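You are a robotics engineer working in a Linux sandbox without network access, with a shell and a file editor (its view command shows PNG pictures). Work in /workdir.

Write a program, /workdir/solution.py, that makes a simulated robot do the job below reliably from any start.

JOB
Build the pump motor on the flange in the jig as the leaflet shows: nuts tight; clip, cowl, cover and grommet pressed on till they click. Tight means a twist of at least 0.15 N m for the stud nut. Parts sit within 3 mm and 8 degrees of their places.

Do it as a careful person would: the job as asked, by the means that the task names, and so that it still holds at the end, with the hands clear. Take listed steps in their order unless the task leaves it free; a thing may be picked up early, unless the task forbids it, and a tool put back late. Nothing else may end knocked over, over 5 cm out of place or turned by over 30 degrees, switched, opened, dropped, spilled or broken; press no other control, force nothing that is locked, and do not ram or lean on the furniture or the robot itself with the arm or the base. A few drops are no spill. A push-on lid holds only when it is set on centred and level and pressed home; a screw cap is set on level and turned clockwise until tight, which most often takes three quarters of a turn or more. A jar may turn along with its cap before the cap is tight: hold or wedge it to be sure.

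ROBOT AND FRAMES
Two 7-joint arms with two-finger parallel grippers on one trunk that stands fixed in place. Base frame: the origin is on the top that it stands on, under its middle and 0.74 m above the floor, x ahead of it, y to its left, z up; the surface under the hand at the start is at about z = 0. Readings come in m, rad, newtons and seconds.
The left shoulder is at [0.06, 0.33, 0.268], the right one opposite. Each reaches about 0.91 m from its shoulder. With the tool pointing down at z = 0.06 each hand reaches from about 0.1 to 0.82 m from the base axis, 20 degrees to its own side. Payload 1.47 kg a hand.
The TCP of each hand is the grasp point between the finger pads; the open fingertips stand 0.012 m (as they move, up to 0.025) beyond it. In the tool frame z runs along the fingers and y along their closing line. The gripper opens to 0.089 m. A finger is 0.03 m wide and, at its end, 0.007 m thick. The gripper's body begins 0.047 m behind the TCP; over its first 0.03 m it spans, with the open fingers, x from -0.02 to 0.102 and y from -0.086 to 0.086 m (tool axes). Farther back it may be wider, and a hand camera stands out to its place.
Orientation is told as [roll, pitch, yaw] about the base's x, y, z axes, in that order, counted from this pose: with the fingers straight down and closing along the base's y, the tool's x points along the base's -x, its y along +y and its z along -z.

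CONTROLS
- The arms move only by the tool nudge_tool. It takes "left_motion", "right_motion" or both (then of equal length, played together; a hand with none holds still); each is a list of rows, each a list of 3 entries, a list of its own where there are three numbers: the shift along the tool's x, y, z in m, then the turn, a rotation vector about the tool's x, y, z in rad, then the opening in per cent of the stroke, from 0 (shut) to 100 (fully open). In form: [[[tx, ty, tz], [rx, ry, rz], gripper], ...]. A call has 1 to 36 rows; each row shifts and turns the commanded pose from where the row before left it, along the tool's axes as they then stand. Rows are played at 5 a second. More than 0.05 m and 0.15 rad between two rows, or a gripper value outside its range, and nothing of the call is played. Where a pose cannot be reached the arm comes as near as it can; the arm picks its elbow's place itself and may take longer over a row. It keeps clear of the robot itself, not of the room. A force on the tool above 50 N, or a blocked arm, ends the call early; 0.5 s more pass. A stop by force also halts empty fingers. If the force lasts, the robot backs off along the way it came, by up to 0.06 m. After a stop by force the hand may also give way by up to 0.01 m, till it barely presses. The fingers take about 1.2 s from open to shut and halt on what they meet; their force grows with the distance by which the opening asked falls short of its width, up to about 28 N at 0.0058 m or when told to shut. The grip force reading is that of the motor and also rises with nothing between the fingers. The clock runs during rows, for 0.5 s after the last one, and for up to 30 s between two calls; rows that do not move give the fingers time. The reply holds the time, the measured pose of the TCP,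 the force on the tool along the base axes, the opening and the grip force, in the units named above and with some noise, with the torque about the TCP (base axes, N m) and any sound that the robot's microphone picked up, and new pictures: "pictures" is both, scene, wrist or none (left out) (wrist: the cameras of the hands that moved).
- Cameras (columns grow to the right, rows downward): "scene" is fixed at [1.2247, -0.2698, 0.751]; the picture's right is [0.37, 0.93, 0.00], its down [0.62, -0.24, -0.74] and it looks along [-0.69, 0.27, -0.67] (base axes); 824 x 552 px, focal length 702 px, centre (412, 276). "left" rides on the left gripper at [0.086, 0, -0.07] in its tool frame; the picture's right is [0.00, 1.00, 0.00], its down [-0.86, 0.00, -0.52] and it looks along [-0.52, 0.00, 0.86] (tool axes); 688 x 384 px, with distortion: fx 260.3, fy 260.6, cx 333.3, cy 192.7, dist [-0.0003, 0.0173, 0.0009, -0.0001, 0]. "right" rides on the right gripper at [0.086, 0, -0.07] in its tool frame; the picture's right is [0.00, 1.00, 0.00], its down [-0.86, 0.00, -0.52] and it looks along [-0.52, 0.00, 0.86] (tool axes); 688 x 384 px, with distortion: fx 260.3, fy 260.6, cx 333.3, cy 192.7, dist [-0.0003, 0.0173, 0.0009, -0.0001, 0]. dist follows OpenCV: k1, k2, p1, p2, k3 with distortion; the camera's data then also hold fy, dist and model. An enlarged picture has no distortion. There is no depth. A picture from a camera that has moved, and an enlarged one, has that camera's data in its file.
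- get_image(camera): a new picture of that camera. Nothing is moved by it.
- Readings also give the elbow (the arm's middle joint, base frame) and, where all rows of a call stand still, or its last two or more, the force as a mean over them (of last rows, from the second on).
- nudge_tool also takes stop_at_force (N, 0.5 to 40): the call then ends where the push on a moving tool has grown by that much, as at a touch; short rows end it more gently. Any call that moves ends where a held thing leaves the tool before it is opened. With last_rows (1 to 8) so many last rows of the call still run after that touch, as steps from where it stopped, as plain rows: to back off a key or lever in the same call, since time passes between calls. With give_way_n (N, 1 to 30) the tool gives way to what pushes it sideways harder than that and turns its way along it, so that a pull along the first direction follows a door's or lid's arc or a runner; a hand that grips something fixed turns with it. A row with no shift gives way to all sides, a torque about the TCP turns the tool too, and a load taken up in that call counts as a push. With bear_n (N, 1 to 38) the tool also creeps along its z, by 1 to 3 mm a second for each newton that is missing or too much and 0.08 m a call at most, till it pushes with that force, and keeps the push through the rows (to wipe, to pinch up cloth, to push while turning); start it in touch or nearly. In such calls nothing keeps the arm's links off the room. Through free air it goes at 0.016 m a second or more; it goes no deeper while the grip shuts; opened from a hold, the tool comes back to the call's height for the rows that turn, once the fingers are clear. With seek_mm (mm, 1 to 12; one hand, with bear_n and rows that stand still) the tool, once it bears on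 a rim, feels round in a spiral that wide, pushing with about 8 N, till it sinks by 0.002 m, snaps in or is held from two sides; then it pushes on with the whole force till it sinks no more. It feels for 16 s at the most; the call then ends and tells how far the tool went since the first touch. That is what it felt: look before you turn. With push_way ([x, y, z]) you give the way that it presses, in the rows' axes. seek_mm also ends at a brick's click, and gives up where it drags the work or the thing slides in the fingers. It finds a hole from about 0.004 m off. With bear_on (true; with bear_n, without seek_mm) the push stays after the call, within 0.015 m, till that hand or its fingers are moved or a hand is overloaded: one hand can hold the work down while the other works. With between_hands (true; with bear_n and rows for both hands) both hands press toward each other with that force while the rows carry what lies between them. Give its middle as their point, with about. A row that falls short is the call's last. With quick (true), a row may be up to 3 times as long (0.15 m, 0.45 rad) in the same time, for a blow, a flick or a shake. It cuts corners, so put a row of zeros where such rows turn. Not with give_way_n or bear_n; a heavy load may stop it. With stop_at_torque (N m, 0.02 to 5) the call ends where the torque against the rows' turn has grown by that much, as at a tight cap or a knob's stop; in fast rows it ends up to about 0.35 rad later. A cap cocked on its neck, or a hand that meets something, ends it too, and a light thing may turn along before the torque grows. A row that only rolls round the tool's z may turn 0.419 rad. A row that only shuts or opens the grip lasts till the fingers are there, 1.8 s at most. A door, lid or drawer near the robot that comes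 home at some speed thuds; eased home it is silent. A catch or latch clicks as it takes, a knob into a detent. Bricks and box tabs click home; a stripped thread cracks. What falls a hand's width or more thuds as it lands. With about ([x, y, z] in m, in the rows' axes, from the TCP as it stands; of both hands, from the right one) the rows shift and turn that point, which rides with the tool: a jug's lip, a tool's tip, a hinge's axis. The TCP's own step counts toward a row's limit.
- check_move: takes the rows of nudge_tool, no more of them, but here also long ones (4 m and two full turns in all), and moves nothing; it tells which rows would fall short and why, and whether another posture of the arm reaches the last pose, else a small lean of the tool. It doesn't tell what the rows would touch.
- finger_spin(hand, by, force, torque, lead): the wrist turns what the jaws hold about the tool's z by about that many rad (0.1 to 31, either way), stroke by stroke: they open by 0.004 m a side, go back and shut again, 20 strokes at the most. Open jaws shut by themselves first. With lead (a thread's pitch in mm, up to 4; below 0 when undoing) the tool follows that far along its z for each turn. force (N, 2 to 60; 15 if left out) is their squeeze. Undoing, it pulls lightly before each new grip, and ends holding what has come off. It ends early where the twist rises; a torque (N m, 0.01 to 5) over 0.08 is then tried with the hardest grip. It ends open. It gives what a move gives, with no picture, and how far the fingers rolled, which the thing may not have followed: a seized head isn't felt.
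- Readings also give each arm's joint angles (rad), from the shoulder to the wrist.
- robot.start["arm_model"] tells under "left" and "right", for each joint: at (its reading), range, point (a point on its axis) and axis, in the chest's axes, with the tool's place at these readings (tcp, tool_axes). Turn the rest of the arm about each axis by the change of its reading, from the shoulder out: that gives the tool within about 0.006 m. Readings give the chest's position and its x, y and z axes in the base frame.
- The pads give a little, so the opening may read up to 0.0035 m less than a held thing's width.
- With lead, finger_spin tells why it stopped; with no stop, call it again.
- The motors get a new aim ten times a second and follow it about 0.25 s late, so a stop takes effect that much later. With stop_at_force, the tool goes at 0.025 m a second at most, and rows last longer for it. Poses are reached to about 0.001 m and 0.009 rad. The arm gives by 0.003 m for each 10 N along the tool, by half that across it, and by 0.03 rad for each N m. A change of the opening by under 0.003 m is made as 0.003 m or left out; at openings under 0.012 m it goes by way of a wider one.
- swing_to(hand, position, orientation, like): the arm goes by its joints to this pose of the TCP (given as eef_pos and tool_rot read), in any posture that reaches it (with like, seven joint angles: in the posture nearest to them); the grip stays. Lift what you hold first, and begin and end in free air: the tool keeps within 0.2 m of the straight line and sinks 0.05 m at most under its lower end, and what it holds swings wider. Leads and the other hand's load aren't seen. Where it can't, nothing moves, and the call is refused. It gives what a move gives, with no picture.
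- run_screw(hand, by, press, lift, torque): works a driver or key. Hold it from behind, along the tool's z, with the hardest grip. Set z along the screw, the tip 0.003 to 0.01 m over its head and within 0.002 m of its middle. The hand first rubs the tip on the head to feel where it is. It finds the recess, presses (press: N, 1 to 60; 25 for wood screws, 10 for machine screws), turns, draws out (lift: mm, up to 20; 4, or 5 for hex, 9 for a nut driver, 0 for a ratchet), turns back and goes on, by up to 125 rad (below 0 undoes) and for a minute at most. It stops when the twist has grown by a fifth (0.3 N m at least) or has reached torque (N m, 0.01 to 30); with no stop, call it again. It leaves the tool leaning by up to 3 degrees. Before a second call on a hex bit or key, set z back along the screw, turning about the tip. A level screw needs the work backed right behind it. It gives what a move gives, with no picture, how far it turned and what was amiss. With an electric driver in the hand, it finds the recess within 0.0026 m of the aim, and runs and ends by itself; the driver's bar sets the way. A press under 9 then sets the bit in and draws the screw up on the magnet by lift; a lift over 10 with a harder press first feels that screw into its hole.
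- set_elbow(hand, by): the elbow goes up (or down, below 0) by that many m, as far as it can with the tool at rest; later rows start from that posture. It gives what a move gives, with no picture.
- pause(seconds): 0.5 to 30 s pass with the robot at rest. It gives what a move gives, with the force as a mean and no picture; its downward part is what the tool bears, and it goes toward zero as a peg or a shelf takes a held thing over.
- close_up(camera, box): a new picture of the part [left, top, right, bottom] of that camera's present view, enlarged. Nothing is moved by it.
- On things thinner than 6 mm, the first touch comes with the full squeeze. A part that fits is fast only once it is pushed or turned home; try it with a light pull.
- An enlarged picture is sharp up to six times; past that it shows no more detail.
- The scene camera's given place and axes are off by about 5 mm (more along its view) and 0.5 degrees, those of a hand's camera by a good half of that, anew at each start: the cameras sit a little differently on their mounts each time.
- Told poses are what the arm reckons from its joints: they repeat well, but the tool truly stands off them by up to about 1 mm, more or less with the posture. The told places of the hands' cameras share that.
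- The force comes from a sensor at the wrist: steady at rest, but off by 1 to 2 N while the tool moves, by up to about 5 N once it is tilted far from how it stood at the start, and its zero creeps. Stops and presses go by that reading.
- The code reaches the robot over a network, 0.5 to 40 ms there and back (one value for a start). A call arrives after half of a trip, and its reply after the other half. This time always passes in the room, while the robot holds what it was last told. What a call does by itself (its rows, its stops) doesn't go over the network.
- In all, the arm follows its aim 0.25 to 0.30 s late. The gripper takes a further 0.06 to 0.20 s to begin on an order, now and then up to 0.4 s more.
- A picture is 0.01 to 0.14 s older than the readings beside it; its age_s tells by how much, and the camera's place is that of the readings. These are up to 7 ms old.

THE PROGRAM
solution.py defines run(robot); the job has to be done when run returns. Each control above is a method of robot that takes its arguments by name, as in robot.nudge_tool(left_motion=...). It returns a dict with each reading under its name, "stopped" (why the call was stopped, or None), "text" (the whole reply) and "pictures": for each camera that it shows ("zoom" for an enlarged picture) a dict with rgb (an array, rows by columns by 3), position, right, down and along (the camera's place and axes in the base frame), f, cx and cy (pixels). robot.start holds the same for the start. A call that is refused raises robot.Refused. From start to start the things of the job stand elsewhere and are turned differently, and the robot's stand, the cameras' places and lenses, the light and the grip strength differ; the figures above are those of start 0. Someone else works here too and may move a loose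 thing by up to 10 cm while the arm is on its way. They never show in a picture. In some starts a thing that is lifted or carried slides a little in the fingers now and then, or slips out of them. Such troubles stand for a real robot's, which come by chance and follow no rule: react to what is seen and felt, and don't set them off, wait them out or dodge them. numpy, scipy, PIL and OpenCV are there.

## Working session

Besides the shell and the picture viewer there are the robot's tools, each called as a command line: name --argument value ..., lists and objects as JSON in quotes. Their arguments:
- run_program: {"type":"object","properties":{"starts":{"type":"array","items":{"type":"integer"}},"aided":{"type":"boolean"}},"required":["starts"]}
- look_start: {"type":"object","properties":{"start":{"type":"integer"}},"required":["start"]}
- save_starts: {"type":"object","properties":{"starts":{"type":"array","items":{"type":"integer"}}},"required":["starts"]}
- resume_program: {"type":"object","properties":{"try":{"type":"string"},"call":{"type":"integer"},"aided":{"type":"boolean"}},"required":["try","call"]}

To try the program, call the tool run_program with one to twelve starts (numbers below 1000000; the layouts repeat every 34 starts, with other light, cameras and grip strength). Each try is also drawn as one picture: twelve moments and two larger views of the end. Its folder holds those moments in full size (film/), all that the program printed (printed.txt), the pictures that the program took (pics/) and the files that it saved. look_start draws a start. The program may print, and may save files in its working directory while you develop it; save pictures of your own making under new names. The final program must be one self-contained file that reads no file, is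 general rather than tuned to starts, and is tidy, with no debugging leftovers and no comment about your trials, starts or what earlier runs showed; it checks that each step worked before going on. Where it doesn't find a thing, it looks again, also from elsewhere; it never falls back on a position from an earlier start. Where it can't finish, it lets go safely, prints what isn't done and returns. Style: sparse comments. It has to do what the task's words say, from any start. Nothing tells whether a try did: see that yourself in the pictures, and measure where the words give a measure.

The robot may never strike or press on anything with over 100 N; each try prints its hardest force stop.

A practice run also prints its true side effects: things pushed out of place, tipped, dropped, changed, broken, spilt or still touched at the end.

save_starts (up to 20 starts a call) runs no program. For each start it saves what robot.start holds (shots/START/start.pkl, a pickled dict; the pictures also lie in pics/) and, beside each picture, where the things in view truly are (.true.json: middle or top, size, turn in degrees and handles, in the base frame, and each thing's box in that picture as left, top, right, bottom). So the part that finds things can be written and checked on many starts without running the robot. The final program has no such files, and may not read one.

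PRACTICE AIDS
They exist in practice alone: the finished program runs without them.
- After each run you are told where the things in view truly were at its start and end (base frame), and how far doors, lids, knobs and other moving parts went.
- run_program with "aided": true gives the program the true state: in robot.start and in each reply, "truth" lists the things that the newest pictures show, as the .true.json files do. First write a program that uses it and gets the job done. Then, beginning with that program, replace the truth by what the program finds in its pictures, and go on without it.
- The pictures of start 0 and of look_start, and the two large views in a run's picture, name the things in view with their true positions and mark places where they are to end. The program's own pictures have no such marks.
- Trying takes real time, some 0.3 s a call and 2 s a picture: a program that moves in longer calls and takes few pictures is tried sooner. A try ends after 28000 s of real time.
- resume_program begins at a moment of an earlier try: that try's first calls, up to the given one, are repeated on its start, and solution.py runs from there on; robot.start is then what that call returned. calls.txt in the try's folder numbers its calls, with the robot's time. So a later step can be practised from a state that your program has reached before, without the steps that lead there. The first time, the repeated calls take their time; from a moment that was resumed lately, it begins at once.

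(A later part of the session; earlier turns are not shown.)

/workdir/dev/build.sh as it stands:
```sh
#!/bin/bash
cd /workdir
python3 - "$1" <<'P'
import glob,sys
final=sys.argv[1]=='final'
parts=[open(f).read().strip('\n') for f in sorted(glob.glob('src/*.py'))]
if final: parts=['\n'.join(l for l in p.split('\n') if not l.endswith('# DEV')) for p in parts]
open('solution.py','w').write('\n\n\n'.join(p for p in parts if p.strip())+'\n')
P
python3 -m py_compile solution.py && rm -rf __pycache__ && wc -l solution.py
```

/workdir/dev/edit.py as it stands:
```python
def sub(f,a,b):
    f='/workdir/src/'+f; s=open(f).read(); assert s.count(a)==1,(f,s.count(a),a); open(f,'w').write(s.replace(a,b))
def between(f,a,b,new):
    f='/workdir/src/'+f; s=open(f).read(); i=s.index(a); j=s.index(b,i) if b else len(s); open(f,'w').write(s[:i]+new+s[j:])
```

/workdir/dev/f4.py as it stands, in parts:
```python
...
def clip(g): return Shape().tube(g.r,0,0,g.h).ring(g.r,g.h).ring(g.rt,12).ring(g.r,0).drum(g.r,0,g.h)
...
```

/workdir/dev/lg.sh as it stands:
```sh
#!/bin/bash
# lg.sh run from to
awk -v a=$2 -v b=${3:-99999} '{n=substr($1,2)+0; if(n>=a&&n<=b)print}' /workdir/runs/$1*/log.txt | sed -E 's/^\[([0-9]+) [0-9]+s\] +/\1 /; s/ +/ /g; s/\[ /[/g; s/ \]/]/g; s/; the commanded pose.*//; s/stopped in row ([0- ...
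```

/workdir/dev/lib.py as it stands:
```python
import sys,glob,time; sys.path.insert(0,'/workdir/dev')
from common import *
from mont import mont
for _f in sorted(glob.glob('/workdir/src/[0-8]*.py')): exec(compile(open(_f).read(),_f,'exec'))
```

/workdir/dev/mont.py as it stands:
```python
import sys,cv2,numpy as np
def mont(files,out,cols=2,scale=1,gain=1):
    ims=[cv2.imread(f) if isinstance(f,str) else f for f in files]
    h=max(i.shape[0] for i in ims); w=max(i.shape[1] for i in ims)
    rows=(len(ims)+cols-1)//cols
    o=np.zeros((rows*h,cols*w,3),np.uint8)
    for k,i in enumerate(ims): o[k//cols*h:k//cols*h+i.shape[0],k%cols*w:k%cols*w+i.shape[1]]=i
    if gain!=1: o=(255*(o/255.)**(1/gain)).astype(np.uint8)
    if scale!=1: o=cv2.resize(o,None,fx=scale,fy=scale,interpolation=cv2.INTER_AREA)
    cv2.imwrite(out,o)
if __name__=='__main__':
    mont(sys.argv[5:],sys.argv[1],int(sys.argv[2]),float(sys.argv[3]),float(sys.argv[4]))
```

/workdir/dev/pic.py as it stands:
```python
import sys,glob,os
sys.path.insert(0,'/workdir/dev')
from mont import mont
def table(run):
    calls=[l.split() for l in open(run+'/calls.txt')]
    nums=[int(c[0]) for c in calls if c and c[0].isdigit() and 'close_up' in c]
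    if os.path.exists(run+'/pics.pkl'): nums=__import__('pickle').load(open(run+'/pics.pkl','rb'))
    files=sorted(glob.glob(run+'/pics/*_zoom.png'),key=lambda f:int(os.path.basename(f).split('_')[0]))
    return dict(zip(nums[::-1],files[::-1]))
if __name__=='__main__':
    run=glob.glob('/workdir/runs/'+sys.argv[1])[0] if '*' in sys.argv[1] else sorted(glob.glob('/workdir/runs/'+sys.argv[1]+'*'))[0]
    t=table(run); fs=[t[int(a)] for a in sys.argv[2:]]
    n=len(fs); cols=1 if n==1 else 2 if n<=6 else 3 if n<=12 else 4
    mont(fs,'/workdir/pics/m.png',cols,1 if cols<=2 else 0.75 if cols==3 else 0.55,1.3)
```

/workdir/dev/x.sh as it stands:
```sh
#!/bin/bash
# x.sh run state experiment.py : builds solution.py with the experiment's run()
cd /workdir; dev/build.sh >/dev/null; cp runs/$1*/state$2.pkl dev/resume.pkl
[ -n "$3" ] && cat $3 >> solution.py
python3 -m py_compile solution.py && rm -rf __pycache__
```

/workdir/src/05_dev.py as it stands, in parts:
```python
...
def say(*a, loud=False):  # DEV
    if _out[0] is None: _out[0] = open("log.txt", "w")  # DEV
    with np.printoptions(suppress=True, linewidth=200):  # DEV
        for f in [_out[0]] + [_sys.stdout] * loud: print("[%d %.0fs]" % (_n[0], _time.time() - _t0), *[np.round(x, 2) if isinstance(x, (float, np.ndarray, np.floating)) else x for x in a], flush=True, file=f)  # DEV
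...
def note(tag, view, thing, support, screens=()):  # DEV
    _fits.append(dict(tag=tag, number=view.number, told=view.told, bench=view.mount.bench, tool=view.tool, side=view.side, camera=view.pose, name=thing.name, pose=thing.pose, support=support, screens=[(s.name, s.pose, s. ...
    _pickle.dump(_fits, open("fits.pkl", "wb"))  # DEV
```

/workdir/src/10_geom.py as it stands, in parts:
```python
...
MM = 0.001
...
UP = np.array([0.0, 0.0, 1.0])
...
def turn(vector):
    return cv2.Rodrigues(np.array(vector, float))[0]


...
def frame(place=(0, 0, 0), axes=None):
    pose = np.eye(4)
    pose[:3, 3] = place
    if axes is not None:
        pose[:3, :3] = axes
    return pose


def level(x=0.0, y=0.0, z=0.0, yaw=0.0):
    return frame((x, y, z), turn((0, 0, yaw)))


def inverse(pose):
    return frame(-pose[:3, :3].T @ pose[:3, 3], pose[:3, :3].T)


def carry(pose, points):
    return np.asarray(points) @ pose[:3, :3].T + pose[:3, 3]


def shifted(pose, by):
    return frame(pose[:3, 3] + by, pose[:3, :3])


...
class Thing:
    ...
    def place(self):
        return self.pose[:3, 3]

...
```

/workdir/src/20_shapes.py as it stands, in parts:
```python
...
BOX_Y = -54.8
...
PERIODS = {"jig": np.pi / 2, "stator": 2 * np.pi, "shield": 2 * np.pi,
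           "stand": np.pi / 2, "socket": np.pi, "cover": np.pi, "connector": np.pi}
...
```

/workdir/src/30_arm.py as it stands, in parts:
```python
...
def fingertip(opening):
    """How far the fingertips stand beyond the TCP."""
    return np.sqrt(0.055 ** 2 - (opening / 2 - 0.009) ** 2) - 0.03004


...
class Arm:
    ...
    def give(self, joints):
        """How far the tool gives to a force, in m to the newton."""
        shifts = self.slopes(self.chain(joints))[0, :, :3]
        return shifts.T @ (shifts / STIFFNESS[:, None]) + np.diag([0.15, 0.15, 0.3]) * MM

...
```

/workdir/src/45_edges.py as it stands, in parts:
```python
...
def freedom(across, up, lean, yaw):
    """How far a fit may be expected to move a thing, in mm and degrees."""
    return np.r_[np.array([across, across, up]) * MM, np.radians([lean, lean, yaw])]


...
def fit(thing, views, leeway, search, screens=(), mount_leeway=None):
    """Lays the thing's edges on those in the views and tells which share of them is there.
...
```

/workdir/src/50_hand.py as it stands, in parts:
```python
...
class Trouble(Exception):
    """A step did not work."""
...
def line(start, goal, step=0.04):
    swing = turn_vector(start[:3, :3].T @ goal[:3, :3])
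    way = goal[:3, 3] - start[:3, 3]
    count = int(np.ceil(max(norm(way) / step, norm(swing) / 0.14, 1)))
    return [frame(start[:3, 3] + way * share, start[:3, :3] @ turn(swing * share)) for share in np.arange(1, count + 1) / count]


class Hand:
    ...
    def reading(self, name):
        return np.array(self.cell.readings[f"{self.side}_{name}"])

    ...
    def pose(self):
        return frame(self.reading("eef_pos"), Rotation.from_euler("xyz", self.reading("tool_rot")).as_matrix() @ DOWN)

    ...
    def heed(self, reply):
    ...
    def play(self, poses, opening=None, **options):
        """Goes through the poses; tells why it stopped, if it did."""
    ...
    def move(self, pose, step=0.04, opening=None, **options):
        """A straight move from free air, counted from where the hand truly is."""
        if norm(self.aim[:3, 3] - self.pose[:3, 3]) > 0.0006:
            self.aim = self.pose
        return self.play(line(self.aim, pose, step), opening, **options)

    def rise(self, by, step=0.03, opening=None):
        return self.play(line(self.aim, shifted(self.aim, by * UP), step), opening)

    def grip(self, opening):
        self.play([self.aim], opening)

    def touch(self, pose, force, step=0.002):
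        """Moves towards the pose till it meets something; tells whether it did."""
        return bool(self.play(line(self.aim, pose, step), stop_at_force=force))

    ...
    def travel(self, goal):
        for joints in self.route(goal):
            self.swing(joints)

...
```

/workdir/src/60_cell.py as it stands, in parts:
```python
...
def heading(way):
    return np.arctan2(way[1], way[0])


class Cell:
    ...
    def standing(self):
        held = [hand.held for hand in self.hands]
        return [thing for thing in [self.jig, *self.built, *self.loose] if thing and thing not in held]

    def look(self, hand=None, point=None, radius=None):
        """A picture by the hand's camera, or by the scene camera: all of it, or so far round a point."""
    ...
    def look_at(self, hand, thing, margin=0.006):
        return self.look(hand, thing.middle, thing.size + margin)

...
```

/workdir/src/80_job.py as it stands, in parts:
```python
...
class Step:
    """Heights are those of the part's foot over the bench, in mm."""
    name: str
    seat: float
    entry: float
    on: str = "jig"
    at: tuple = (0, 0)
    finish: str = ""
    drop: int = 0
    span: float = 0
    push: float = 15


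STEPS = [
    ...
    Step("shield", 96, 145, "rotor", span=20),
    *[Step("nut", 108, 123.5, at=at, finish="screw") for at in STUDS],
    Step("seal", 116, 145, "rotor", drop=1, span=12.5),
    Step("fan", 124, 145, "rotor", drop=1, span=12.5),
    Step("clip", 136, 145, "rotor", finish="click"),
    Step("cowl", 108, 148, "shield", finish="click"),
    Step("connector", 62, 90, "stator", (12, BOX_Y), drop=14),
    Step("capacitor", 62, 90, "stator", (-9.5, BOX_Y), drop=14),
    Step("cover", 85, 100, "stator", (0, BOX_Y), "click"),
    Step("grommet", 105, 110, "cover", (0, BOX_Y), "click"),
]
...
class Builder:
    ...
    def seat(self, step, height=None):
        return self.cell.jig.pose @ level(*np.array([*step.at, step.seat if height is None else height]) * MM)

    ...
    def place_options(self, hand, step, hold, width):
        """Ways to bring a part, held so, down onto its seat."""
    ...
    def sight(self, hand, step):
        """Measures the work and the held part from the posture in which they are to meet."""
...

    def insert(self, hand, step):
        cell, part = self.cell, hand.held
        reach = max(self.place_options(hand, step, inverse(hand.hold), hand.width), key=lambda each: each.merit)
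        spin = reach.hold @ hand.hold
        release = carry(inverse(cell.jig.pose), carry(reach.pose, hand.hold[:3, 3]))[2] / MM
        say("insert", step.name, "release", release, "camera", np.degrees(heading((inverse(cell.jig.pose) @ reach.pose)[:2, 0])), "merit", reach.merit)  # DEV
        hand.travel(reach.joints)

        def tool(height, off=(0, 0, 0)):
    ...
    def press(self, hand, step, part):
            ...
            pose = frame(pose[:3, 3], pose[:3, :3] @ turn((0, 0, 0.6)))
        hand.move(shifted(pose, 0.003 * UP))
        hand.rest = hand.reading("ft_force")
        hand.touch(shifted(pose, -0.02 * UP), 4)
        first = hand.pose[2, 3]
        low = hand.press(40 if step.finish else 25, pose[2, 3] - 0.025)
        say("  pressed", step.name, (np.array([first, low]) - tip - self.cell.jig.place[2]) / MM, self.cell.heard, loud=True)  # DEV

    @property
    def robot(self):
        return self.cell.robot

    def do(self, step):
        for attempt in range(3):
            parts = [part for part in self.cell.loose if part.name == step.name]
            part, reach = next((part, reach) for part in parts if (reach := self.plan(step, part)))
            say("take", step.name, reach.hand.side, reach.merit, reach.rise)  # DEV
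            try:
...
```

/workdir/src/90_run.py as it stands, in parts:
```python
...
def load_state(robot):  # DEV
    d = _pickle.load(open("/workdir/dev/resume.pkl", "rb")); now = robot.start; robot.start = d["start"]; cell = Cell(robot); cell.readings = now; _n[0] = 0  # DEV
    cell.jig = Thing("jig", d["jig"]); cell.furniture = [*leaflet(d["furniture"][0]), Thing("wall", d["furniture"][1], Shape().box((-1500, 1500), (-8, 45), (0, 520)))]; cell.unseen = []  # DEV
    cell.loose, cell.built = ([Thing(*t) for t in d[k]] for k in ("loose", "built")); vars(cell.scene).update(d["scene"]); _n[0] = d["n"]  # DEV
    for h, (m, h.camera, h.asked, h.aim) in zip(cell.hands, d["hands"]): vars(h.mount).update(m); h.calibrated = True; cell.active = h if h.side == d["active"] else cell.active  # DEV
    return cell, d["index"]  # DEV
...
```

resume_program --try "014_start4" --call 103

```text
start 4: the program crashed; ended at 201 s after 99 calls; force stops 0; side effects: mo bearing1 is still touched; picture: runs/017_start4/film.png
truly, at the start (base frame, m): motor bearing middle [0.271, -0.199, 0.004], turned -172.0 degrees; motor stator middle [0.219, -0.003, 0.03], turned -16.0 degrees; motor rotor middle [0.241, 0.141, 0.066], turned -146.0 degrees; motor bearing middle [0.131, 0.092, 0.004], turned 66.0 degrees; bearing spacer middle [0.162, 0.138, 0.004], turned -8.0 degrees; rear shield middle [0.466, -0.231, 0.01], turned 135.0 degrees; dust seal middle [0.475, -0.041, 0.004], turned 44.0 degrees; motor fan middle [0.536, -0.101, 0.006], turned 68.0 degrees; motor capacitor middle [0.292, -0.137, 0.019], turned -6.0 degrees; connector block middle [0.341, 0.173, 0.018], turned 87.0 degrees; stud nut middle [0.409, 0.008, 0.007], turned -32.0 degrees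; stud nut middle [0.511, 0.022, 0.007], turned -118.0 degrees; stud nut middle [0.362, 0.019, 0.007], turned -130.0 degrees; fan clip middle [0.353, -0.29, 0.006], turned -121.0 degrees; motor cowl middle [0.418, -0.379, 0.023], turned 73.0 degrees; box cover middle [0.614, -0.366, 0.013], turned -56.0 degrees
truly, at the end (base frame, m): motor bearing middle [0.389, -0.107, 0.046], turned 128.0 degrees; motor stator middle [0.376, -0.12, 0.072], turned -45.0 degrees; motor rotor middle [0.389, -0.106, 0.078], turned 169.0 degrees; motor bearing middle [0.39, -0.106, 0.143], turned -39.0 degrees; bearing spacer middle [0.162, 0.138, 0.004], turned -8.0 degrees; rear shield middle [0.466, -0.231, 0.01], turned 135.0 degrees; dust seal middle [0.475, -0.041, 0.004], turned 44.0 degrees; motor fan middle [0.536, -0.101, 0.006], turned 68.0 degrees; motor capacitor middle [0.247, -0.116, 0.019], turned 0.0 degrees; connector block middle [0.341, 0.173, 0.018], turned 87.0 degrees; stud nut middle [0.409, 0.008, 0.007], turned -32.0 degrees; stud nut middle [0.511, 0.022, 0.007], turned -118.0 degrees; stud nut middle [0.362, 0.019, 0.007], turned -130.0 degrees; fan clip middle [0.353, -0.29, 0.006], turned -121.0 degrees; motor cowl middle [0.418, -0.379, 0.023], turned 73.0 degrees; box cover middle [0.614, -0.366, 0.013], turned -56.0 degrees
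[135 70s]   pressed stator [42.6 41.9] 0
[138 72s] SEATED stator 0.74 [ 0.11 -0.15 42.59] 42
[170 112s]   pressed rotor [12.93 12.63] 0
[173 114s] SEATED rotor 0.84 [ 0.3  -0.11 12.84] 13
[202 142s] TROUBLE it does not go in
Traceback (most recent call last):
  File "solution.py", line 1689, in run
    builder.do(step)
    ~~~~~~~~~~^^^^^^
  File "solution.py", line 1652, in do
    self.insert(reach.hand, step)
    ~~~~~~~~~~~^^^^^^^^^^^^^^^^^^
  File "solution.py", line 1610, in insert
    raise Trouble("it does not go in")
<run_path>.Trouble: it does not go in
```

```bash
cd /workdir && dev/lg.sh 017 108 | sed -E 's/ T \[[^]]*\]//' | awk '!/ [lr] t / || /TOUCH|heard/ || $1>=192'
```

```text
110 hold [52.45 0.29 37.38] planned [52. -0. 37.28]
111 gripped stator [0.64] [-0.21 -0.29 -0.] [0. 0. 0.3]
114 lifted stator [0.65 0.38 0.31 0.28 0.29] [-0.33 -0.21 0.01] [-0.09 -0.22 -0.02]
115 insert stator release 42.0 camera 90.26 merit 6.6
119 jig 0.91 [0.21 0.1 -0.2] 0.43
120 held stator [0.62 0.38 0.29 0.29 0.29] [0.1 0.25 0.11] [-0.1 -0.01 -0.08]
122 entered False [0.18 -0.65 93.71]
123 lowered False [0.18 -0.08 42.52]
129 l t 119.1 p [390.4 -107.2 124.4] err [0.12 -1.14 20.08] F [0.3 0.5 0.8] w 55.1/1N TOUCH4
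135 pressed stator [42.6 41.9] 0
138 SEATED stator 0.74 [0.11 -0.15 42.59] 42
139 STATE 2 call 139
139 take rotor left 6.42 0.05
142 confirm rotor [0.55 0.55] [241.53 140.82 0.1] moved [0.19 -1.07 0.1]
145 hold [-1.84 0.37 129.29] planned [0. 0. 128.8]
146 gripped rotor [0.65] [-0.03 -0.43 -0.02] [-0. 0. -0.]
149 lifted rotor [0.62 0.44 0.56 0.48 0.43] [0.29 -0.81 -0.15] [0.41 -0.06 0.]
150 insert rotor release 13.0 camera 74.98 merit 6.6
154 jig 0.83 [-0.21 0.17 -0.39] -0.32
154 mate stator 0.7 [0.33 0.1 42.59 0.33 -0.04 102.58] 0.03
155 held rotor [0.61 0.59 0.43 0.39 0.41] [0.33 -0.26 0.05] [0.06 0.06 0.]
157 entered False [1.12 0.03 96.46]
159 lowered False [1.13 0.44 12.66]
165 l t 165.2 p [390.9 -107. 168.8] err [-0.22 -0.8 20.27] F [0.1 0.5 0.8] w 0.0/22N TOUCH5
170 pressed rotor [12.93 12.63] 0
173 SEATED rotor 0.84 [0.3 -0.11 12.84] 13
174 STATE 3 call 174
174 take bearing right 7.0 0.03
180 confirm bearing [0.54 0.54] [131.29 91.39 -0.17] moved [0.33 -2. -0.16]
183 hold [-0.04 0.44 27.27] planned [0. 0. 27.81]
184 gripped bearing [0.79] [-0.46 -0.39 -0.04] [-0. -0. 0.]
187 lifted bearing [0.86 0.74 0.39 0.15 0.14] [0.83 0.38 -0.34] [-0.05 -0.03 0.]
188 insert bearing release 101.0 camera 120.0 merit 3.18
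192 jig 0.73 [-0.81 -0.89 0.21] -0.12
193 mate rotor 0.6 [0.22 -0.12 12.86 0.08 0.47 144.85] 0.0
194 held bearing [0.83 0.85 0.3 0.16 0.19] [-0.59 -0.35 0.36] [0.12 -0.15 0.]
195 r t 194.7 p [389.1 -106. 175.2] err [-0.46 0.09 0.08] F [-0.2 0.1 0.1] w 26.1/28N
196 r t 196.5 p [389.9 -105.4 168.6] err [0.34 0.69 2.48] F [-0.1 -0.2 5.4] w 26.1/28N
196 entered False [-0.19 1.37 141.48]
197 r t 197.8 p [389.5 -105.7 166.6] err [0.32 0.66 38.48] F [0.3 0.1 -1.] w 26.1/28N TOUCH4
197 lowered True [-0.23 0.88 139.48]
199 r t 198.6 p [389.2 -106. 166.5] err [0.9 0.65 4.42] F [0.3 0. 4.3] w 26.1/28N
200 r t 199.3 p [389.7 -105.9 166.5] err [2.4 1.62 8.33] F [-0.6 -0.5 11.] w 26.1/28N
201 r t 200.1 p [389.7 -105.9 166.4] err [3.26 2.34 10.71] F [-0.6 -0.6 15.9] w 26.1/28N
202 r t 201.0 p [389.3 -106.1 166.4] err [-0.4 -0.2 0.] F [-0.2 0.2 -1.7] w 26.1/28N
202 pushed [-0.2 0.27 139.28]
202 TROUBLE it does not go in
```

```bash
cd /workdir && python3 dev/ov.py 017 187 193 194 173 155 && python3 - <<'E'
import sys; sys.path.insert(0,'/workdir/dev')
from pic import *; import cv2
a=cv2.imread('/workdir/pics/m.png'); b=cv2.imread(table('/workdir/runs/017_start4')[198]); a[-384:,-688:]=b; cv2.imwrite('/workdir/pics/m.png',a)
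E
dev/lg.sh 017 195 | cut -c1-150
```

```text
195 r t 194.7 p [389.1 -106. 175.2] err [-0.46 0.09 0.08] F [-0.2 0.1 0.1] w 26.1/28N T [0. -0.03 0.]
196 r t 196.5 p [389.9 -105.4 168.6] err [0.34 0.69 2.48] F [-0.1 -0.2 5.4] w 26.1/28N T [-0.02 -0.03 0.]
196 entered False [-0.19 1.37 141.48]
197 r t 197.8 p [389.5 -105.7 166.6] err [0.32 0.66 38.48] F [0.3 0.1 -1.] w 26.1/28N T [-0.06 -0.06 0.01] TOUCH4
197 lowered True [-0.23 0.88 139.48]
199 r t 198.6 p [389.2 -106. 166.5] err [0.9 0.65 4.42] F [0.3 0. 4.3] w 26.1/28N T [0.04 -0.1 0.01]
200 r t 199.3 p [389.7 -105.9 166.5] err [2.4 1.62 8.33] F [-0.6 -0.5 11.] w 26.1/28N T [-0.03 0.04 0.01]
201 r t 200.1 p [389.7 -105.9 166.4] err [3.26 2.34 10.71] F [-0.6 -0.6 15.9] w 26.1/28N T [-0.03 0.01 0.]
202 r t 201.0 p [389.3 -106.1 166.4] err [-0.4 -0.2 0.] F [-0.2 0.2 -1.7] w 26.1/28N T [-0.03 -0.06 0.01]
202 pushed [-0.2 0.27 139.28]
202 TROUBLE it does not go inTraceback (most recent call last):
  File "<stdin>", line 3, in <module>
ValueError: could not broadcast input array from shape (382,688,3) into shape (384,688,3)
```

View /workdir/pics/m.png

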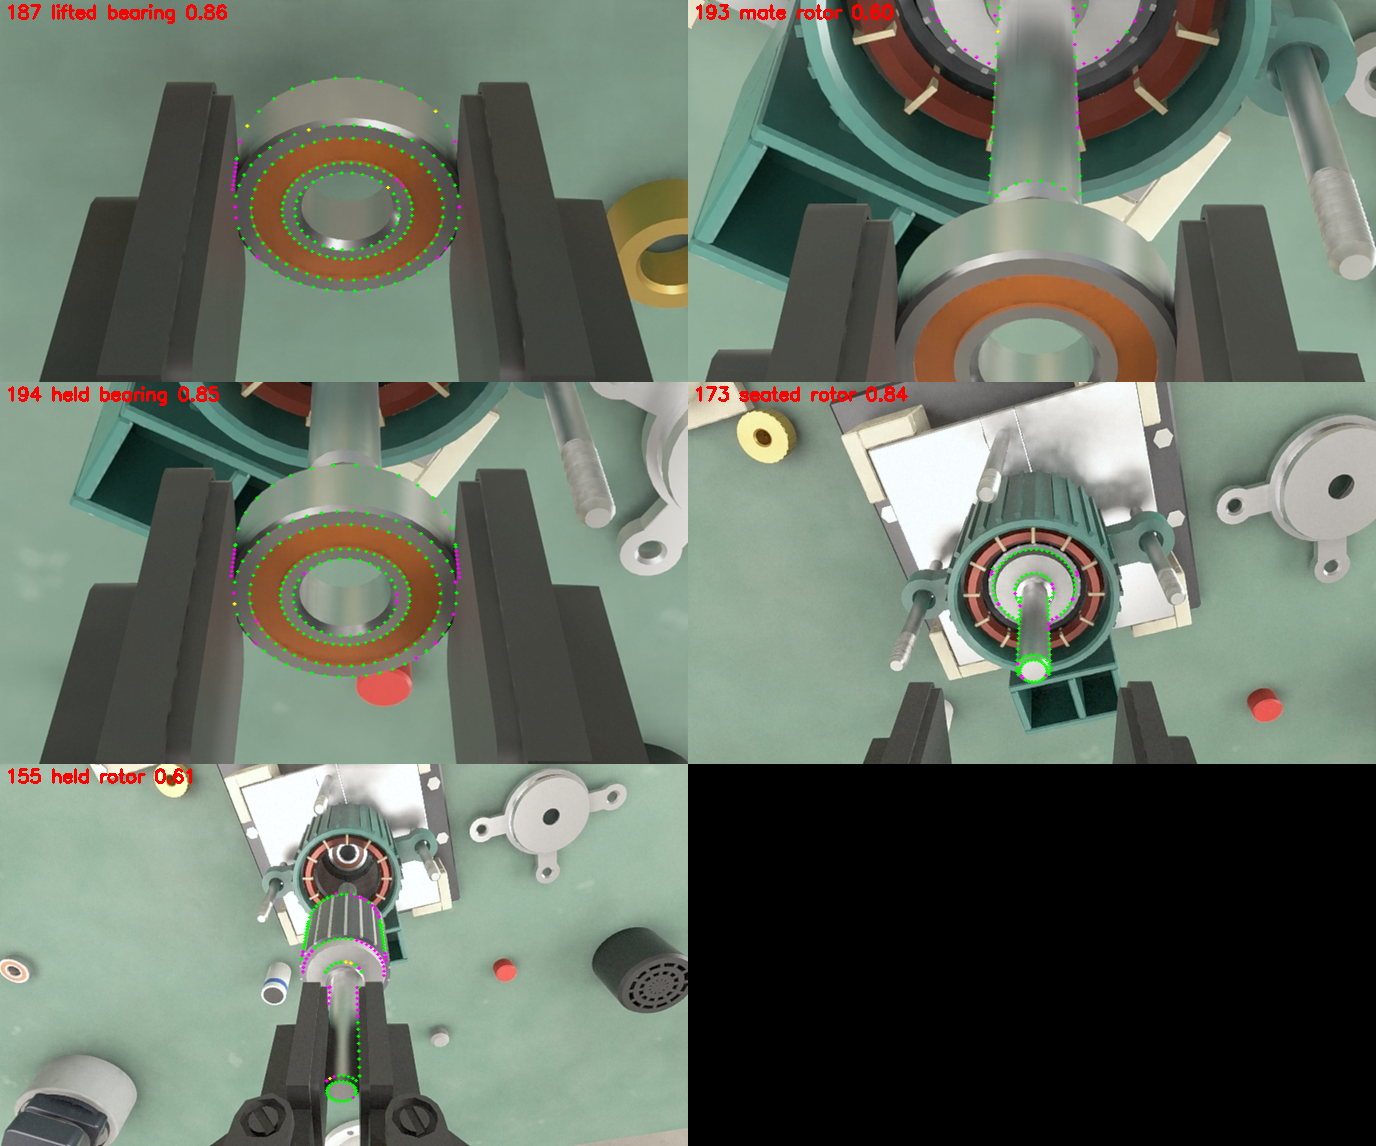

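```bash
cd /workdir && cat > /tmp/e.py <<'E'
def run(robot):
    cell, first = load_state(robot)
    h = cell.hands[1]; h.aim = h.pose; h.asked = 0
    h.rest = np.zeros(3)
    c = h.pose[:3,3]
    cell.look(h, c - 0.025*UP, 0.02)
    say("low", h.press(35, 0.13)/MM)
    cell.look(h, h.pose[:3,3] - 0.025*UP, 0.02)
    h.grip(0.031)
    cell.look(h, c - 0.035*UP, 0.04)
    h.rise(0.03)
    cell.look(h, c - 0.035*UP, 0.04)
    print(open("log.txt").read())
E
dev/x.sh 017 03 /tmp/e.py
```

```text
(no output)
```

resume_program --try "017_start4" --call 202

```text
start 4: the program ran to its end; ended at 207 s after 7 calls; force stops 0; side effects: none; picture: runs/018_start4/film.png
truly, at the start (base frame, m): motor bearing middle [0.271, -0.199, 0.004], turned -172.0 degrees; motor stator middle [0.219, -0.003, 0.03], turned -16.0 degrees; motor rotor middle [0.241, 0.141, 0.066], turned -146.0 degrees; motor bearing middle [0.131, 0.092, 0.004], turned 66.0 degrees; bearing spacer middle [0.162, 0.138, 0.004], turned -8.0 degrees; rear shield middle [0.466, -0.231, 0.01], turned 135.0 degrees; dust seal middle [0.475, -0.041, 0.004], turned 44.0 degrees; motor fan middle [0.536, -0.101, 0.006], turned 68.0 degrees; motor capacitor middle [0.292, -0.137, 0.019], turned -6.0 degrees; connector block middle [0.341, 0.173, 0.018], turned 87.0 degrees; stud nut middle [0.409, 0.008, 0.007], turned -32.0 degrees; stud nut middle [0.511, 0.022, 0.007], turned -118.0 degrees; stud nut middle [0.362, 0.019, 0.007], turned -130.0 degrees; fan clip middle [0.353, -0.29, 0.006], turned -121.0 degrees; motor cowl middle [0.418, -0.379, 0.023], turned 73.0 degrees; box cover middle [0.614, -0.366, 0.013], turned -56.0 degrees
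truly, at the end (base frame, m): motor bearing middle [0.389, -0.107, 0.046], turned 128.0 degrees; motor stator middle [0.376, -0.12, 0.072], turned -45.0 degrees; motor rotor middle [0.39, -0.107, 0.078], turned 171.0 degrees; motor bearing middle [0.389, -0.107, 0.1], turned -46.0 degrees; bearing spacer middle [0.162, 0.138, 0.004], turned -8.0 degrees; rear shield middle [0.466, -0.231, 0.01], turned 135.0 degrees; dust seal middle [0.475, -0.041, 0.004], turned 44.0 degrees; motor fan middle [0.536, -0.101, 0.006], turned 68.0 degrees; motor capacitor middle [0.247, -0.116, 0.019], turned 0.0 degrees; connector block middle [0.341, 0.173, 0.018], turned 87.0 degrees; stud nut middle [0.409, 0.008, 0.007], turned -32.0 degrees; stud nut middle [0.511, 0.022, 0.007], turned -118.0 degrees; stud nut middle [0.362, 0.019, 0.007], turned -130.0 degrees; fan clip middle [0.353, -0.29, 0.006], turned -121.0 degrees; motor cowl middle [0.418, -0.379, 0.023], turned 73.0 degrees; box cover middle [0.614, -0.366, 0.013], turned -56.0 degrees
[176 104s]      r t 205.0 p [ 389.3 -106.4  127.5] err [0.1 0.  0.2] F [-0.4  0.1  0. ] w 26.1/28N T [-0.04 -0.05  0.  ] q [ 0.02 -0.71]
[176 104s] low 127.3
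[178 105s]      r t 206.2 p [ 390.1 -105.5  127.4] err [0.9 0.9 0.1] F [-0.4  0.2  0. ] w 30.4/0N T [ 0.   -0.06  0.01] q [ 0.02 -0.71]
[180 106s]      r t 206.9 p [ 389.7 -105.6  157.4] err [0.5 0.8 0.1] F [-0.2  0.7  0.3] w 30.4/0N T [-0.08 -0.02 -0.01] q [ 0.02 -0.71]
```

```bash
cd /workdir && python3 - <<'E'
import sys; sys.path.insert(0,'dev')
from edit import sub, between
between('80_job.py','    def insert(','    @property\n    def robot','''    def height(self, part):
        return carry(inverse(self.cell.jig.pose), part.place)[2] / MM

    def lower(self, hand, step, spin, release):
        """Feels for the way in and eases the part down; tells whether it is in."""
        part, mate = hand.held, self.mate(step)
        mouth = carry(mate.pose, (*np.array(step.at) * MM * (mate.name != "cover"), mate.shape.height))
        off = (mouth - self.seat(step)[:3, 3]) * (1, 1, 0)
        inside, misses, twist = max(step.entry - 2.5, release + 1), 0, 0.0

        def tool(height):
            share = np.clip((height - 50) / (step.entry - 50), 0, 1) if mate.name == "rotor" else 1
            return shifted(self.seat(step, height), off * share + probe) @ level(yaw=twist) @ spin @ inverse(hand.hold)

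        probe = np.zeros(3)
        hand.move(tool(step.entry + 3), 0.01)
        hand.rest = hand.reading("ft_force")
        for attempt in range(10):
            if hand.touch(tool(release), 6) and step.push and self.height(part) > release + 0.7:
                hand.press(step.push if self.height(part) < inside or step.finish == "click" else 9, tool(release + 0.7)[2, 3])
            height = self.height(part)
            say("  lowered", carry(inverse(self.cell.jig.pose), part.place) / MM)  # DEV
            if height < max(step.seat + step.slack, release + 1):
                return True
            if height < inside:
                twist = 0 if part.name in PERIODS else 0.15 * (-1) ** attempt
                probe = probe + hand.arm.give(hand.joints) @ (hand.reading("ft_force") - hand.rest) * (1, 1, 0)
                hand.play(line(hand.aim, tool(height + 2), 0.002))
            else:
                misses += 1
                hand.rise(0.003)
                probe = 0.0018 * np.array([np.cos(2.4 * misses), np.sin(2.4 * misses), 0])
                hand.move(tool(step.entry + 3), 0.01)
        return height < inside

    def insert(self, hand, step):
        cell, part = self.cell, hand.held
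        reach = max(self.place_options(hand, step, inverse(hand.hold), hand.width), key=lambda each: each.merit)
        spin = frame(axes=(reach.hold @ hand.hold)[:3, :3])
        release = carry(inverse(cell.jig.pose), carry(reach.pose, hand.hold[:3, 3]))[2] / MM
        say("insert", step.name, "release", release, "camera", np.degrees(heading((inverse(cell.jig.pose) @ reach.pose)[:2, 0])), "merit", reach.merit)  # DEV
        hand.travel(reach.joints)
        hand.move(self.seat(step, step.entry + 22) @ spin @ inverse(hand.hold), 0.02)
        self.sight(hand, step)
        if not self.lower(hand, step, spin, release):
            raise Trouble("it does not go in")
        cell.look_at(hand, part, 0.02)  # DEV
        if step.finish == "screw":
            hand.held = None
            for _ in range(3):
                hand.heed(self.robot.finger_spin(hand=hand.side, by=25, force=15, torque=0.22, lead=1.5))
                hand.aim, hand.asked = hand.pose, hand.opening
                if "tight" in cell.readings["text"] or "twist" in cell.readings["text"]:
                    break
        hand.held = None
        hand.grip(reach.opening)
        hand.rise(0.006 + part.place[2] + part.shape.height - hand.pose[2, 3] + fingertip(0), 0.012)
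        cell.loose.remove(part)
        cell.built.append(part)
        if step.finish != "screw":
            self.press(hand, step, part)
        hand.rise(0.025, 0.012)
        hand.grip(max(reach.opening, 0.04))
        part.pose = self.seat(step) @ spin
        view = cell.look_at(hand, part)
        support = fit(part, [view], freedom(0.3, 4, 0.3, 1), 0.008, cell.standing())
        note("seated", view, part, support, cell.standing())  # DEV
        say("SEATED", step.name, support, carry(inverse(cell.jig.pose), part.place) / MM, step.seat, loud=True)  # DEV
        hand.rise(max(0.005, 0.20 - hand.pose[2, 3]))

    def press(self, hand, step, part):
        opening = step.span * MM
        hand.grip(opening)
        tip = fingertip(opening) + part.shape.height
        pose = frame(part.place + tip * UP, hand.aim[:3, :3])
        if step.name == "stator":
            pose = frame(pose[:3, 3], pose[:3, :3] @ turn((0, 0, 0.6)))
        hand.move(shifted(pose, 0.003 * UP))
        hand.rest = hand.reading("ft_force")
        floor = self.seat(step)[2, 3] + tip - 0.012
        hand.touch(shifted(pose, (floor - pose[2, 3]) * UP), 4)
        first = hand.pose[2, 3]
        low = hand.press(40 if step.finish else 25, floor)
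        say("  pressed", step.name, (np.array([first, low]) - tip - self.cell.jig.place[2]) / MM, self.cell.heard, loud=True)  # DEV

''')
sub('80_job.py','''    push: float = 15
''','''    push: float = 15
    slack: float = 4
''')
sub('80_job.py','at=at, finish="screw")','at=at, finish="screw", push=0, slack=15.2)')
sub('80_job.py','Step("clip", 136, 145, "rotor", finish="click")','Step("clip", 136, 145, "rotor", finish="click", slack=8)')
sub('80_job.py','finish="click"),\n    Step("connector"','finish="click", slack=10),\n    Step("connector"')
sub('80_job.py','Step("connector", 62, 90, "stator", (12, BOX_Y), drop=14)','Step("connector", 62, 90, "stator", (12, BOX_Y), drop=14, slack=20)')
sub('80_job.py','Step("capacitor", 62, 90, "stator", (-9.5, BOX_Y), drop=14)','Step("capacitor", 62, 90, "stator", (-9.5, BOX_Y), drop=14, slack=20)')
sub('80_job.py','Step("cover", 85, 100, "stator", (0, BOX_Y), "click")','Step("cover", 80, 92, "stator", (0, BOX_Y), "click", slack=9)')
sub('80_job.py','Step("grommet", 105, 110, "cover", (0, BOX_Y), "click")','Step("grommet", 100, 110, "cover", (0, BOX_Y), "click", slack=10)')
E
dev/x.sh 017 03
```

```text
(no output)
```

resume_program --try "017_start4" --call 174

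```text
start 4: the program crashed; ended at 785 s after 285 calls; force stops 0; side effects: none; picture: runs/019_start4/film.png
truly, at the start (base frame, m): motor bearing middle [0.271, -0.199, 0.004], turned -172.0 degrees; motor stator middle [0.219, -0.003, 0.03], turned -16.0 degrees; motor rotor middle [0.241, 0.141, 0.066], turned -146.0 degrees; motor bearing middle [0.131, 0.092, 0.004], turned 66.0 degrees; bearing spacer middle [0.162, 0.138, 0.004], turned -8.0 degrees; rear shield middle [0.466, -0.231, 0.01], turned 135.0 degrees; dust seal middle [0.475, -0.041, 0.004], turned 44.0 degrees; motor fan middle [0.536, -0.101, 0.006], turned 68.0 degrees; motor capacitor middle [0.292, -0.137, 0.019], turned -6.0 degrees; connector block middle [0.341, 0.173, 0.018], turned 87.0 degrees; stud nut middle [0.409, 0.008, 0.007], turned -32.0 degrees; stud nut middle [0.511, 0.022, 0.007], turned -118.0 degrees; stud nut middle [0.362, 0.019, 0.007], turned -130.0 degrees; fan clip middle [0.353, -0.29, 0.006], turned -121.0 degrees; motor cowl middle [0.418, -0.379, 0.023], turned 73.0 degrees; box cover middle [0.614, -0.366, 0.013], turned -56.0 degrees
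truly, at the end (base frame, m): motor bearing middle [0.389, -0.106, 0.046], turned 128.0 degrees; motor stator middle [0.375, -0.119, 0.072], turned -45.0 degrees; motor rotor middle [0.389, -0.106, 0.078], turned 169.0 degrees; rear shield middle [0.398, -0.097, 0.109], turned -45.0 degrees; dust seal middle [0.475, -0.041, 0.004], turned 43.0 degrees; motor fan middle [0.536, -0.101, 0.006], turned 68.0 degrees; motor capacitor middle [0.247, -0.116, 0.019], turned 0.0 degrees; connector block middle [0.341, 0.173, 0.018], turned 87.0 degrees; stud nut middle [0.357, -0.073, 0.123], turned -17.0 degrees; stud nut middle [0.421, -0.138, 0.114], turned -108.0 degrees; stud nut middle [0.422, -0.073, 0.117], turned -105.0 degrees; fan clip middle [0.353, -0.29, 0.006], turned -121.0 degrees; motor cowl middle [0.418, -0.379, 0.023], turned 73.0 degrees; box cover middle [0.614, -0.366, 0.013], turned -56.0 degrees; cable grommet middle [0.26, -0.285, 0.008], turned -42.0 degrees; motor flange middle [0.389, -0.106, 0.079], turned -45.0 degrees
[207 121s]   pressed bearing [95.91 95.71] 0
[210 124s] SEATED bearing 0.94 [ 0.37  0.21 96.24] 94
[241 159s]   pressed spacer [103.74 103.04] 0
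[244 163s] SEATED spacer 0.98 [  0.55  -0.09 104.44] 102
[338 317s]   pressed shield [100.31  95.21] 0
[341 320s] SEATED shield 0.63 [ 0.23 -0.02 96.64] 96
[369 620s] SEATED nut 0.84 [ 46.05  -0.24 106.33] 108
[399 724s] SEATED nut 0.23 [-44.85   0.38 115.53] 108
[427 917s] SEATED nut 0.75 [ -0.3   46.01 110.79] 108
[435 923s] TROUBLE not gripped
[445 931s] TROUBLE not gripped
[455 938s] TROUBLE not gripped
Traceback (most recent call last):
  File "solution.py", line 1707, in run
    builder.do(step)
    ~~~~~~~~~~^^^^^^
  File "solution.py", line 1680, in do
    raise Trouble("gave up")
<run_path>.Trouble: gave up
```

```bash
cd /workdir; W=420 dev/lg.sh 019 184 | sed -E 's/ T \[[^]]*\]//' | awk '!/ [lr] t / || /heard|roll|spin|twist/' | head -120
```

```text
184 gripped bearing [0.86] [-0.39 -0.05 -0.05] [-0. -0. 0.]
187 lifted bearing [0.83 0.83 0.27 0.17 0.17] [0.01 -0.23 -0.35] [-0.05 0.09 -0.]
188 insert bearing release 101.0 camera -14.89 merit 3.39
192 jig 0.77 [-0.98 -0.71 0.35] -0.06
193 mate rotor 0.75 [0.33 0.03 12.84 0.63 -0.04 144.84] -0.0
194 held bearing [0.89 0.89 0.29 0.19 0.17] [0.09 0.08 -0.23] [0.25 -0.08 -0.]
196 lowered [0.32 -0.14 100.42]
207 pressed bearing [95.91 95.71] 0
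210 SEATED bearing 0.94 [0.37 0.21 96.24] 94
211 STATE 4 call 211
211 take spacer right 7.0 0.03
214 confirm spacer [0.71 0.71] [160.91 137.49 0.5] moved [-1.81 -1.61 0.49]
217 hold [0.15 0.27 28.1] planned [0. 0. 26.96]
218 gripped spacer [0.69] [-0.46 0.12 -0.04] [-0. -0. 0.]
221 lifted spacer [0.85 0.81 0.28 0.31 0.21] [0.53 -0.15 -0.56] [0.2 -0.05 -0.]
222 insert spacer release 103.0 camera -59.97 merit 5.86
226 jig 0.73 [0.12 0.21 0.26] 0.02
227 mate rotor 0.85 [0.2 -0.1 12.82 0.64 -0.48 144.82] -0.0
228 held spacer [0.89 0.86 0.39 0.38 0.27] [-0.12 -0.1 0.01] [-0.04 0.22 0.]
230 lowered [0.92 -0.04 104.41]
241 pressed spacer [103.74 103.04] 0
244 SEATED spacer 0.98 [0.55 -0.09 104.44] 102
245 STATE 5 call 245
245 take shield right 7.0 0.03
249 confirm shield [0.74 0.74] [474.13 -222.01 -0.12] moved [-0.3 0.22 -0.07]
252 hold [0.31 0.87 35.11] planned [0. 0. 34.66]
253 gripped shield [0.64] [-1.38 -0.51 -0.06] [0. -0. -0.16]
256 lifted shield [0.76 0.77 0.22 0.26 0.18] [-0.07 0.03 -0.28] [0.15 -0.18 0.07]
257 insert shield release 96.0 camera 134.6 merit 6.6
262 jig 0.8 [0.28 0.03 -0.12] -0.05
263 mate rotor 0.0 [0.2 -0.1 12.82 0.64 -0.48 144.82] -0.0
264 held shield [0.68 0.66 0.19 0.26 0.2] [0.48 0. -0.22] [-0.19 -0.24 -0.03]
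270 lowered [-0.09 0.14 116.9]
277 lowered [0.04 0.65 116.8]
283 lowered [0.33 1.13 116.4]
289 lowered [1.1 0.55 116.9]
295 lowered [0.54 1.48 116.4]
301 lowered [1.04 2.32 116.4]
307 lowered [0.75 1.89 116.4]
313 lowered [1.01 2.34 116.2]
319 lowered [1.17 2.26 116.4]
325 lowered [1.31 2.45 116.1]
338 pressed shield [100.31 95.21] 0
341 SEATED shield 0.63 [0.23 -0.02 96.64] 96
342 STATE 6 call 342
342 take nut right 7.0 0.03
346 confirm nut [0.73 0.73] [509.67 20.76 -0.75] moved [-1.45 -1. -0.54]
349 hold [0. 0.23 33.75] planned [0. 0. 33.92]
350 gripped nut [0.85] [-1.13 0.02 -0.07] [0. -0. 0.]
353 lifted nut [0.94 0.94 0.27 0.23 0.23] [0.38 -0.15 -0.14] [-0.26 -0.33 0.]
354 insert nut release 108.0 camera 165.02 merit 6.6
357 jig 0.74 [-0.23 -0.01 -0.46] 0.07
358 held nut [0.91 0.92 0.27 0.27 0.2] [-0.07 -0.09 0.07] [0.11 -0.08 0.]
360 lowered [46.36 -0.32 113.3]
362 r t 424.3 p [421.4 -137.8 143.8] err [-0.1 0.9 -2.8] F [0.1 -0.4 -0.1] w 32.5/0N fingers rolled: 20.071 strokes: 7
363 r t 484.8 p [420.8 -138.3 141.5] err [-0.6 -0.5 -2.3] F [0.2 -0.1 0.] w 32.5/0N fingers rolled: 15.708 strokes: 6
364 r t 543.0 p [420.5 -138.4 141.9] err [-0.3 -0.1 0.4] F [-0.3 -0.4 -0.2] w 32.5/0N fingers rolled: 7.837 strokes: 7 stopped: the twist at the wrist rose to the torque asked for
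369 SEATED nut 0.84 [46.05 -0.24 106.33] 108
370 STATE 7 call 370
370 take nut right 6.37 0.03
375 confirm nut [0.73 0.73] [407.57 7.03 -0.47] moved [-1.24 -1.22 -0.32]
378 hold [0.38 0.24 33.87] planned [0. 0. 33.92]
379 gripped nut [0.92] [0.05 0.03 -0.05] [-0. -0. 0.]
382 lifted nut [0.9 0.91 0.27 0.25 0.19] [-0.44 -0.1 -0.08] [-0.12 -0.33 -0.]
383 insert nut release 108.0 camera 165.07 merit 6.6
387 jig 0.89 [-1.47 -0.07 0.23] -0.21
388 held nut [0.93 0.93 0.38 0.24 0.23] [0.28 -0.36 -0.16] [0.19 0.24 -0.]
390 lowered [-45.66 0.11 116.22]
392 r t 621.4 p [352.3 -70.1 155.2] err [-3.7 3.9 5.5] F [-0.7 -0.4 -0.2] w 0.0/23N fingers rolled: 13.614 strokes: 5 stopped: the grip shut on nothing
393 r t 623.5 p [352.3 -70.1 155.3] err [0. 0. 0.1] F [-0.6 -0.4 -0.2] w 0.0/23N fingers rolled: 0.0 strokes: 0 stopped: the jaws are shut, and hold nothing
394 r t 625.5 p [352.3 -70.1 155.3] err [0. 0. 0.] F [-0.5 -0.4 -0.2] w 0.0/23N fingers rolled: 0.0 strokes: 0 stopped: the jaws are shut, and hold nothing
399 SEATED nut 0.23 [-44.85 0.38 115.53] 108
400 STATE 8 call 400
400 take nut right 6.28 0.03
404 confirm nut [0.69 0.69] [361.73 18.08 -0.38] moved [-0.23 -1.41 -0.14]
407 hold [0.11 0.23 34.28] planned [0. 0. 33.92]
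408 gripped nut [0.83] [-0.28 -0.09 -0.06] [-0. -0. -0.]
411 lifted nut [0.89 0.88 0.34 0.33 0.23] [0.24 -0.18 -0.23] [-0.05 0.01 -0.]
412 insert nut release 108.0 camera 89.82 merit 6.6
416 jig 0.73 [1.18 0.41 0.48] -0.07
417 held nut [0.92 0.91 0.3 0.29 0.26] [-0.14 -0.05 0.33] [0.06 -0.02 0.]
419 lowered [-0.26 45.97 114.59]
421 r t 710.4 p [420.7 -73. 147.1] err [-0.8 0.6 -2.2] F [-0.5 0. -0.2] w 32.5/0N fingers rolled: 18.5 strokes: 7
422 r t 748.1 p [420.8 -73. 145.5] err [0.1 0. -1.6] F [-0.2 -0.6 0.] w 32.5/0N fingers rolled: 4.695 strokes: 4 stopped: the twist at the wrist rose to the torque asked for
427 SEATED nut 0.75 [-0.3 46.01 110.79] 108
428 STATE 9 call 428
428 take seal right 6.13 0.03
432 confirm seal [0.79 0.79] [473.9 -41.02 -0.18] moved [-1.4 -0.24 -0.11]
435 TROUBLE not gripped
438 try seal 0.76
439 confirm seal [0.84 0.84] [474.3 -40.68 0.07] moved [0.39 0.18 0.07]
439 take seal right 6.02 0.03
442 confirm seal [0.77 0.76] [474.24 -40.71 0.28] moved [-0.06 -0.02 0.21]
445 TROUBLE not gripped
448 try seal 0.76
449 confirm seal [0.83 0.83] [474.85 -40.45 0.04] moved [-0.13 0.71 0.04]
449 take seal right 6.11 0.03
452 confirm seal [0.78 0.78] [474.23 -41.06 -0.1] moved [-0.62 -0.61 -0.14]
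455 TROUBLE not gripped
458 try seal 0.76
459 confirm seal [0.83 0.83] [474.57 -40.59 0.12] moved [-0.42 0.56 0.12]
```

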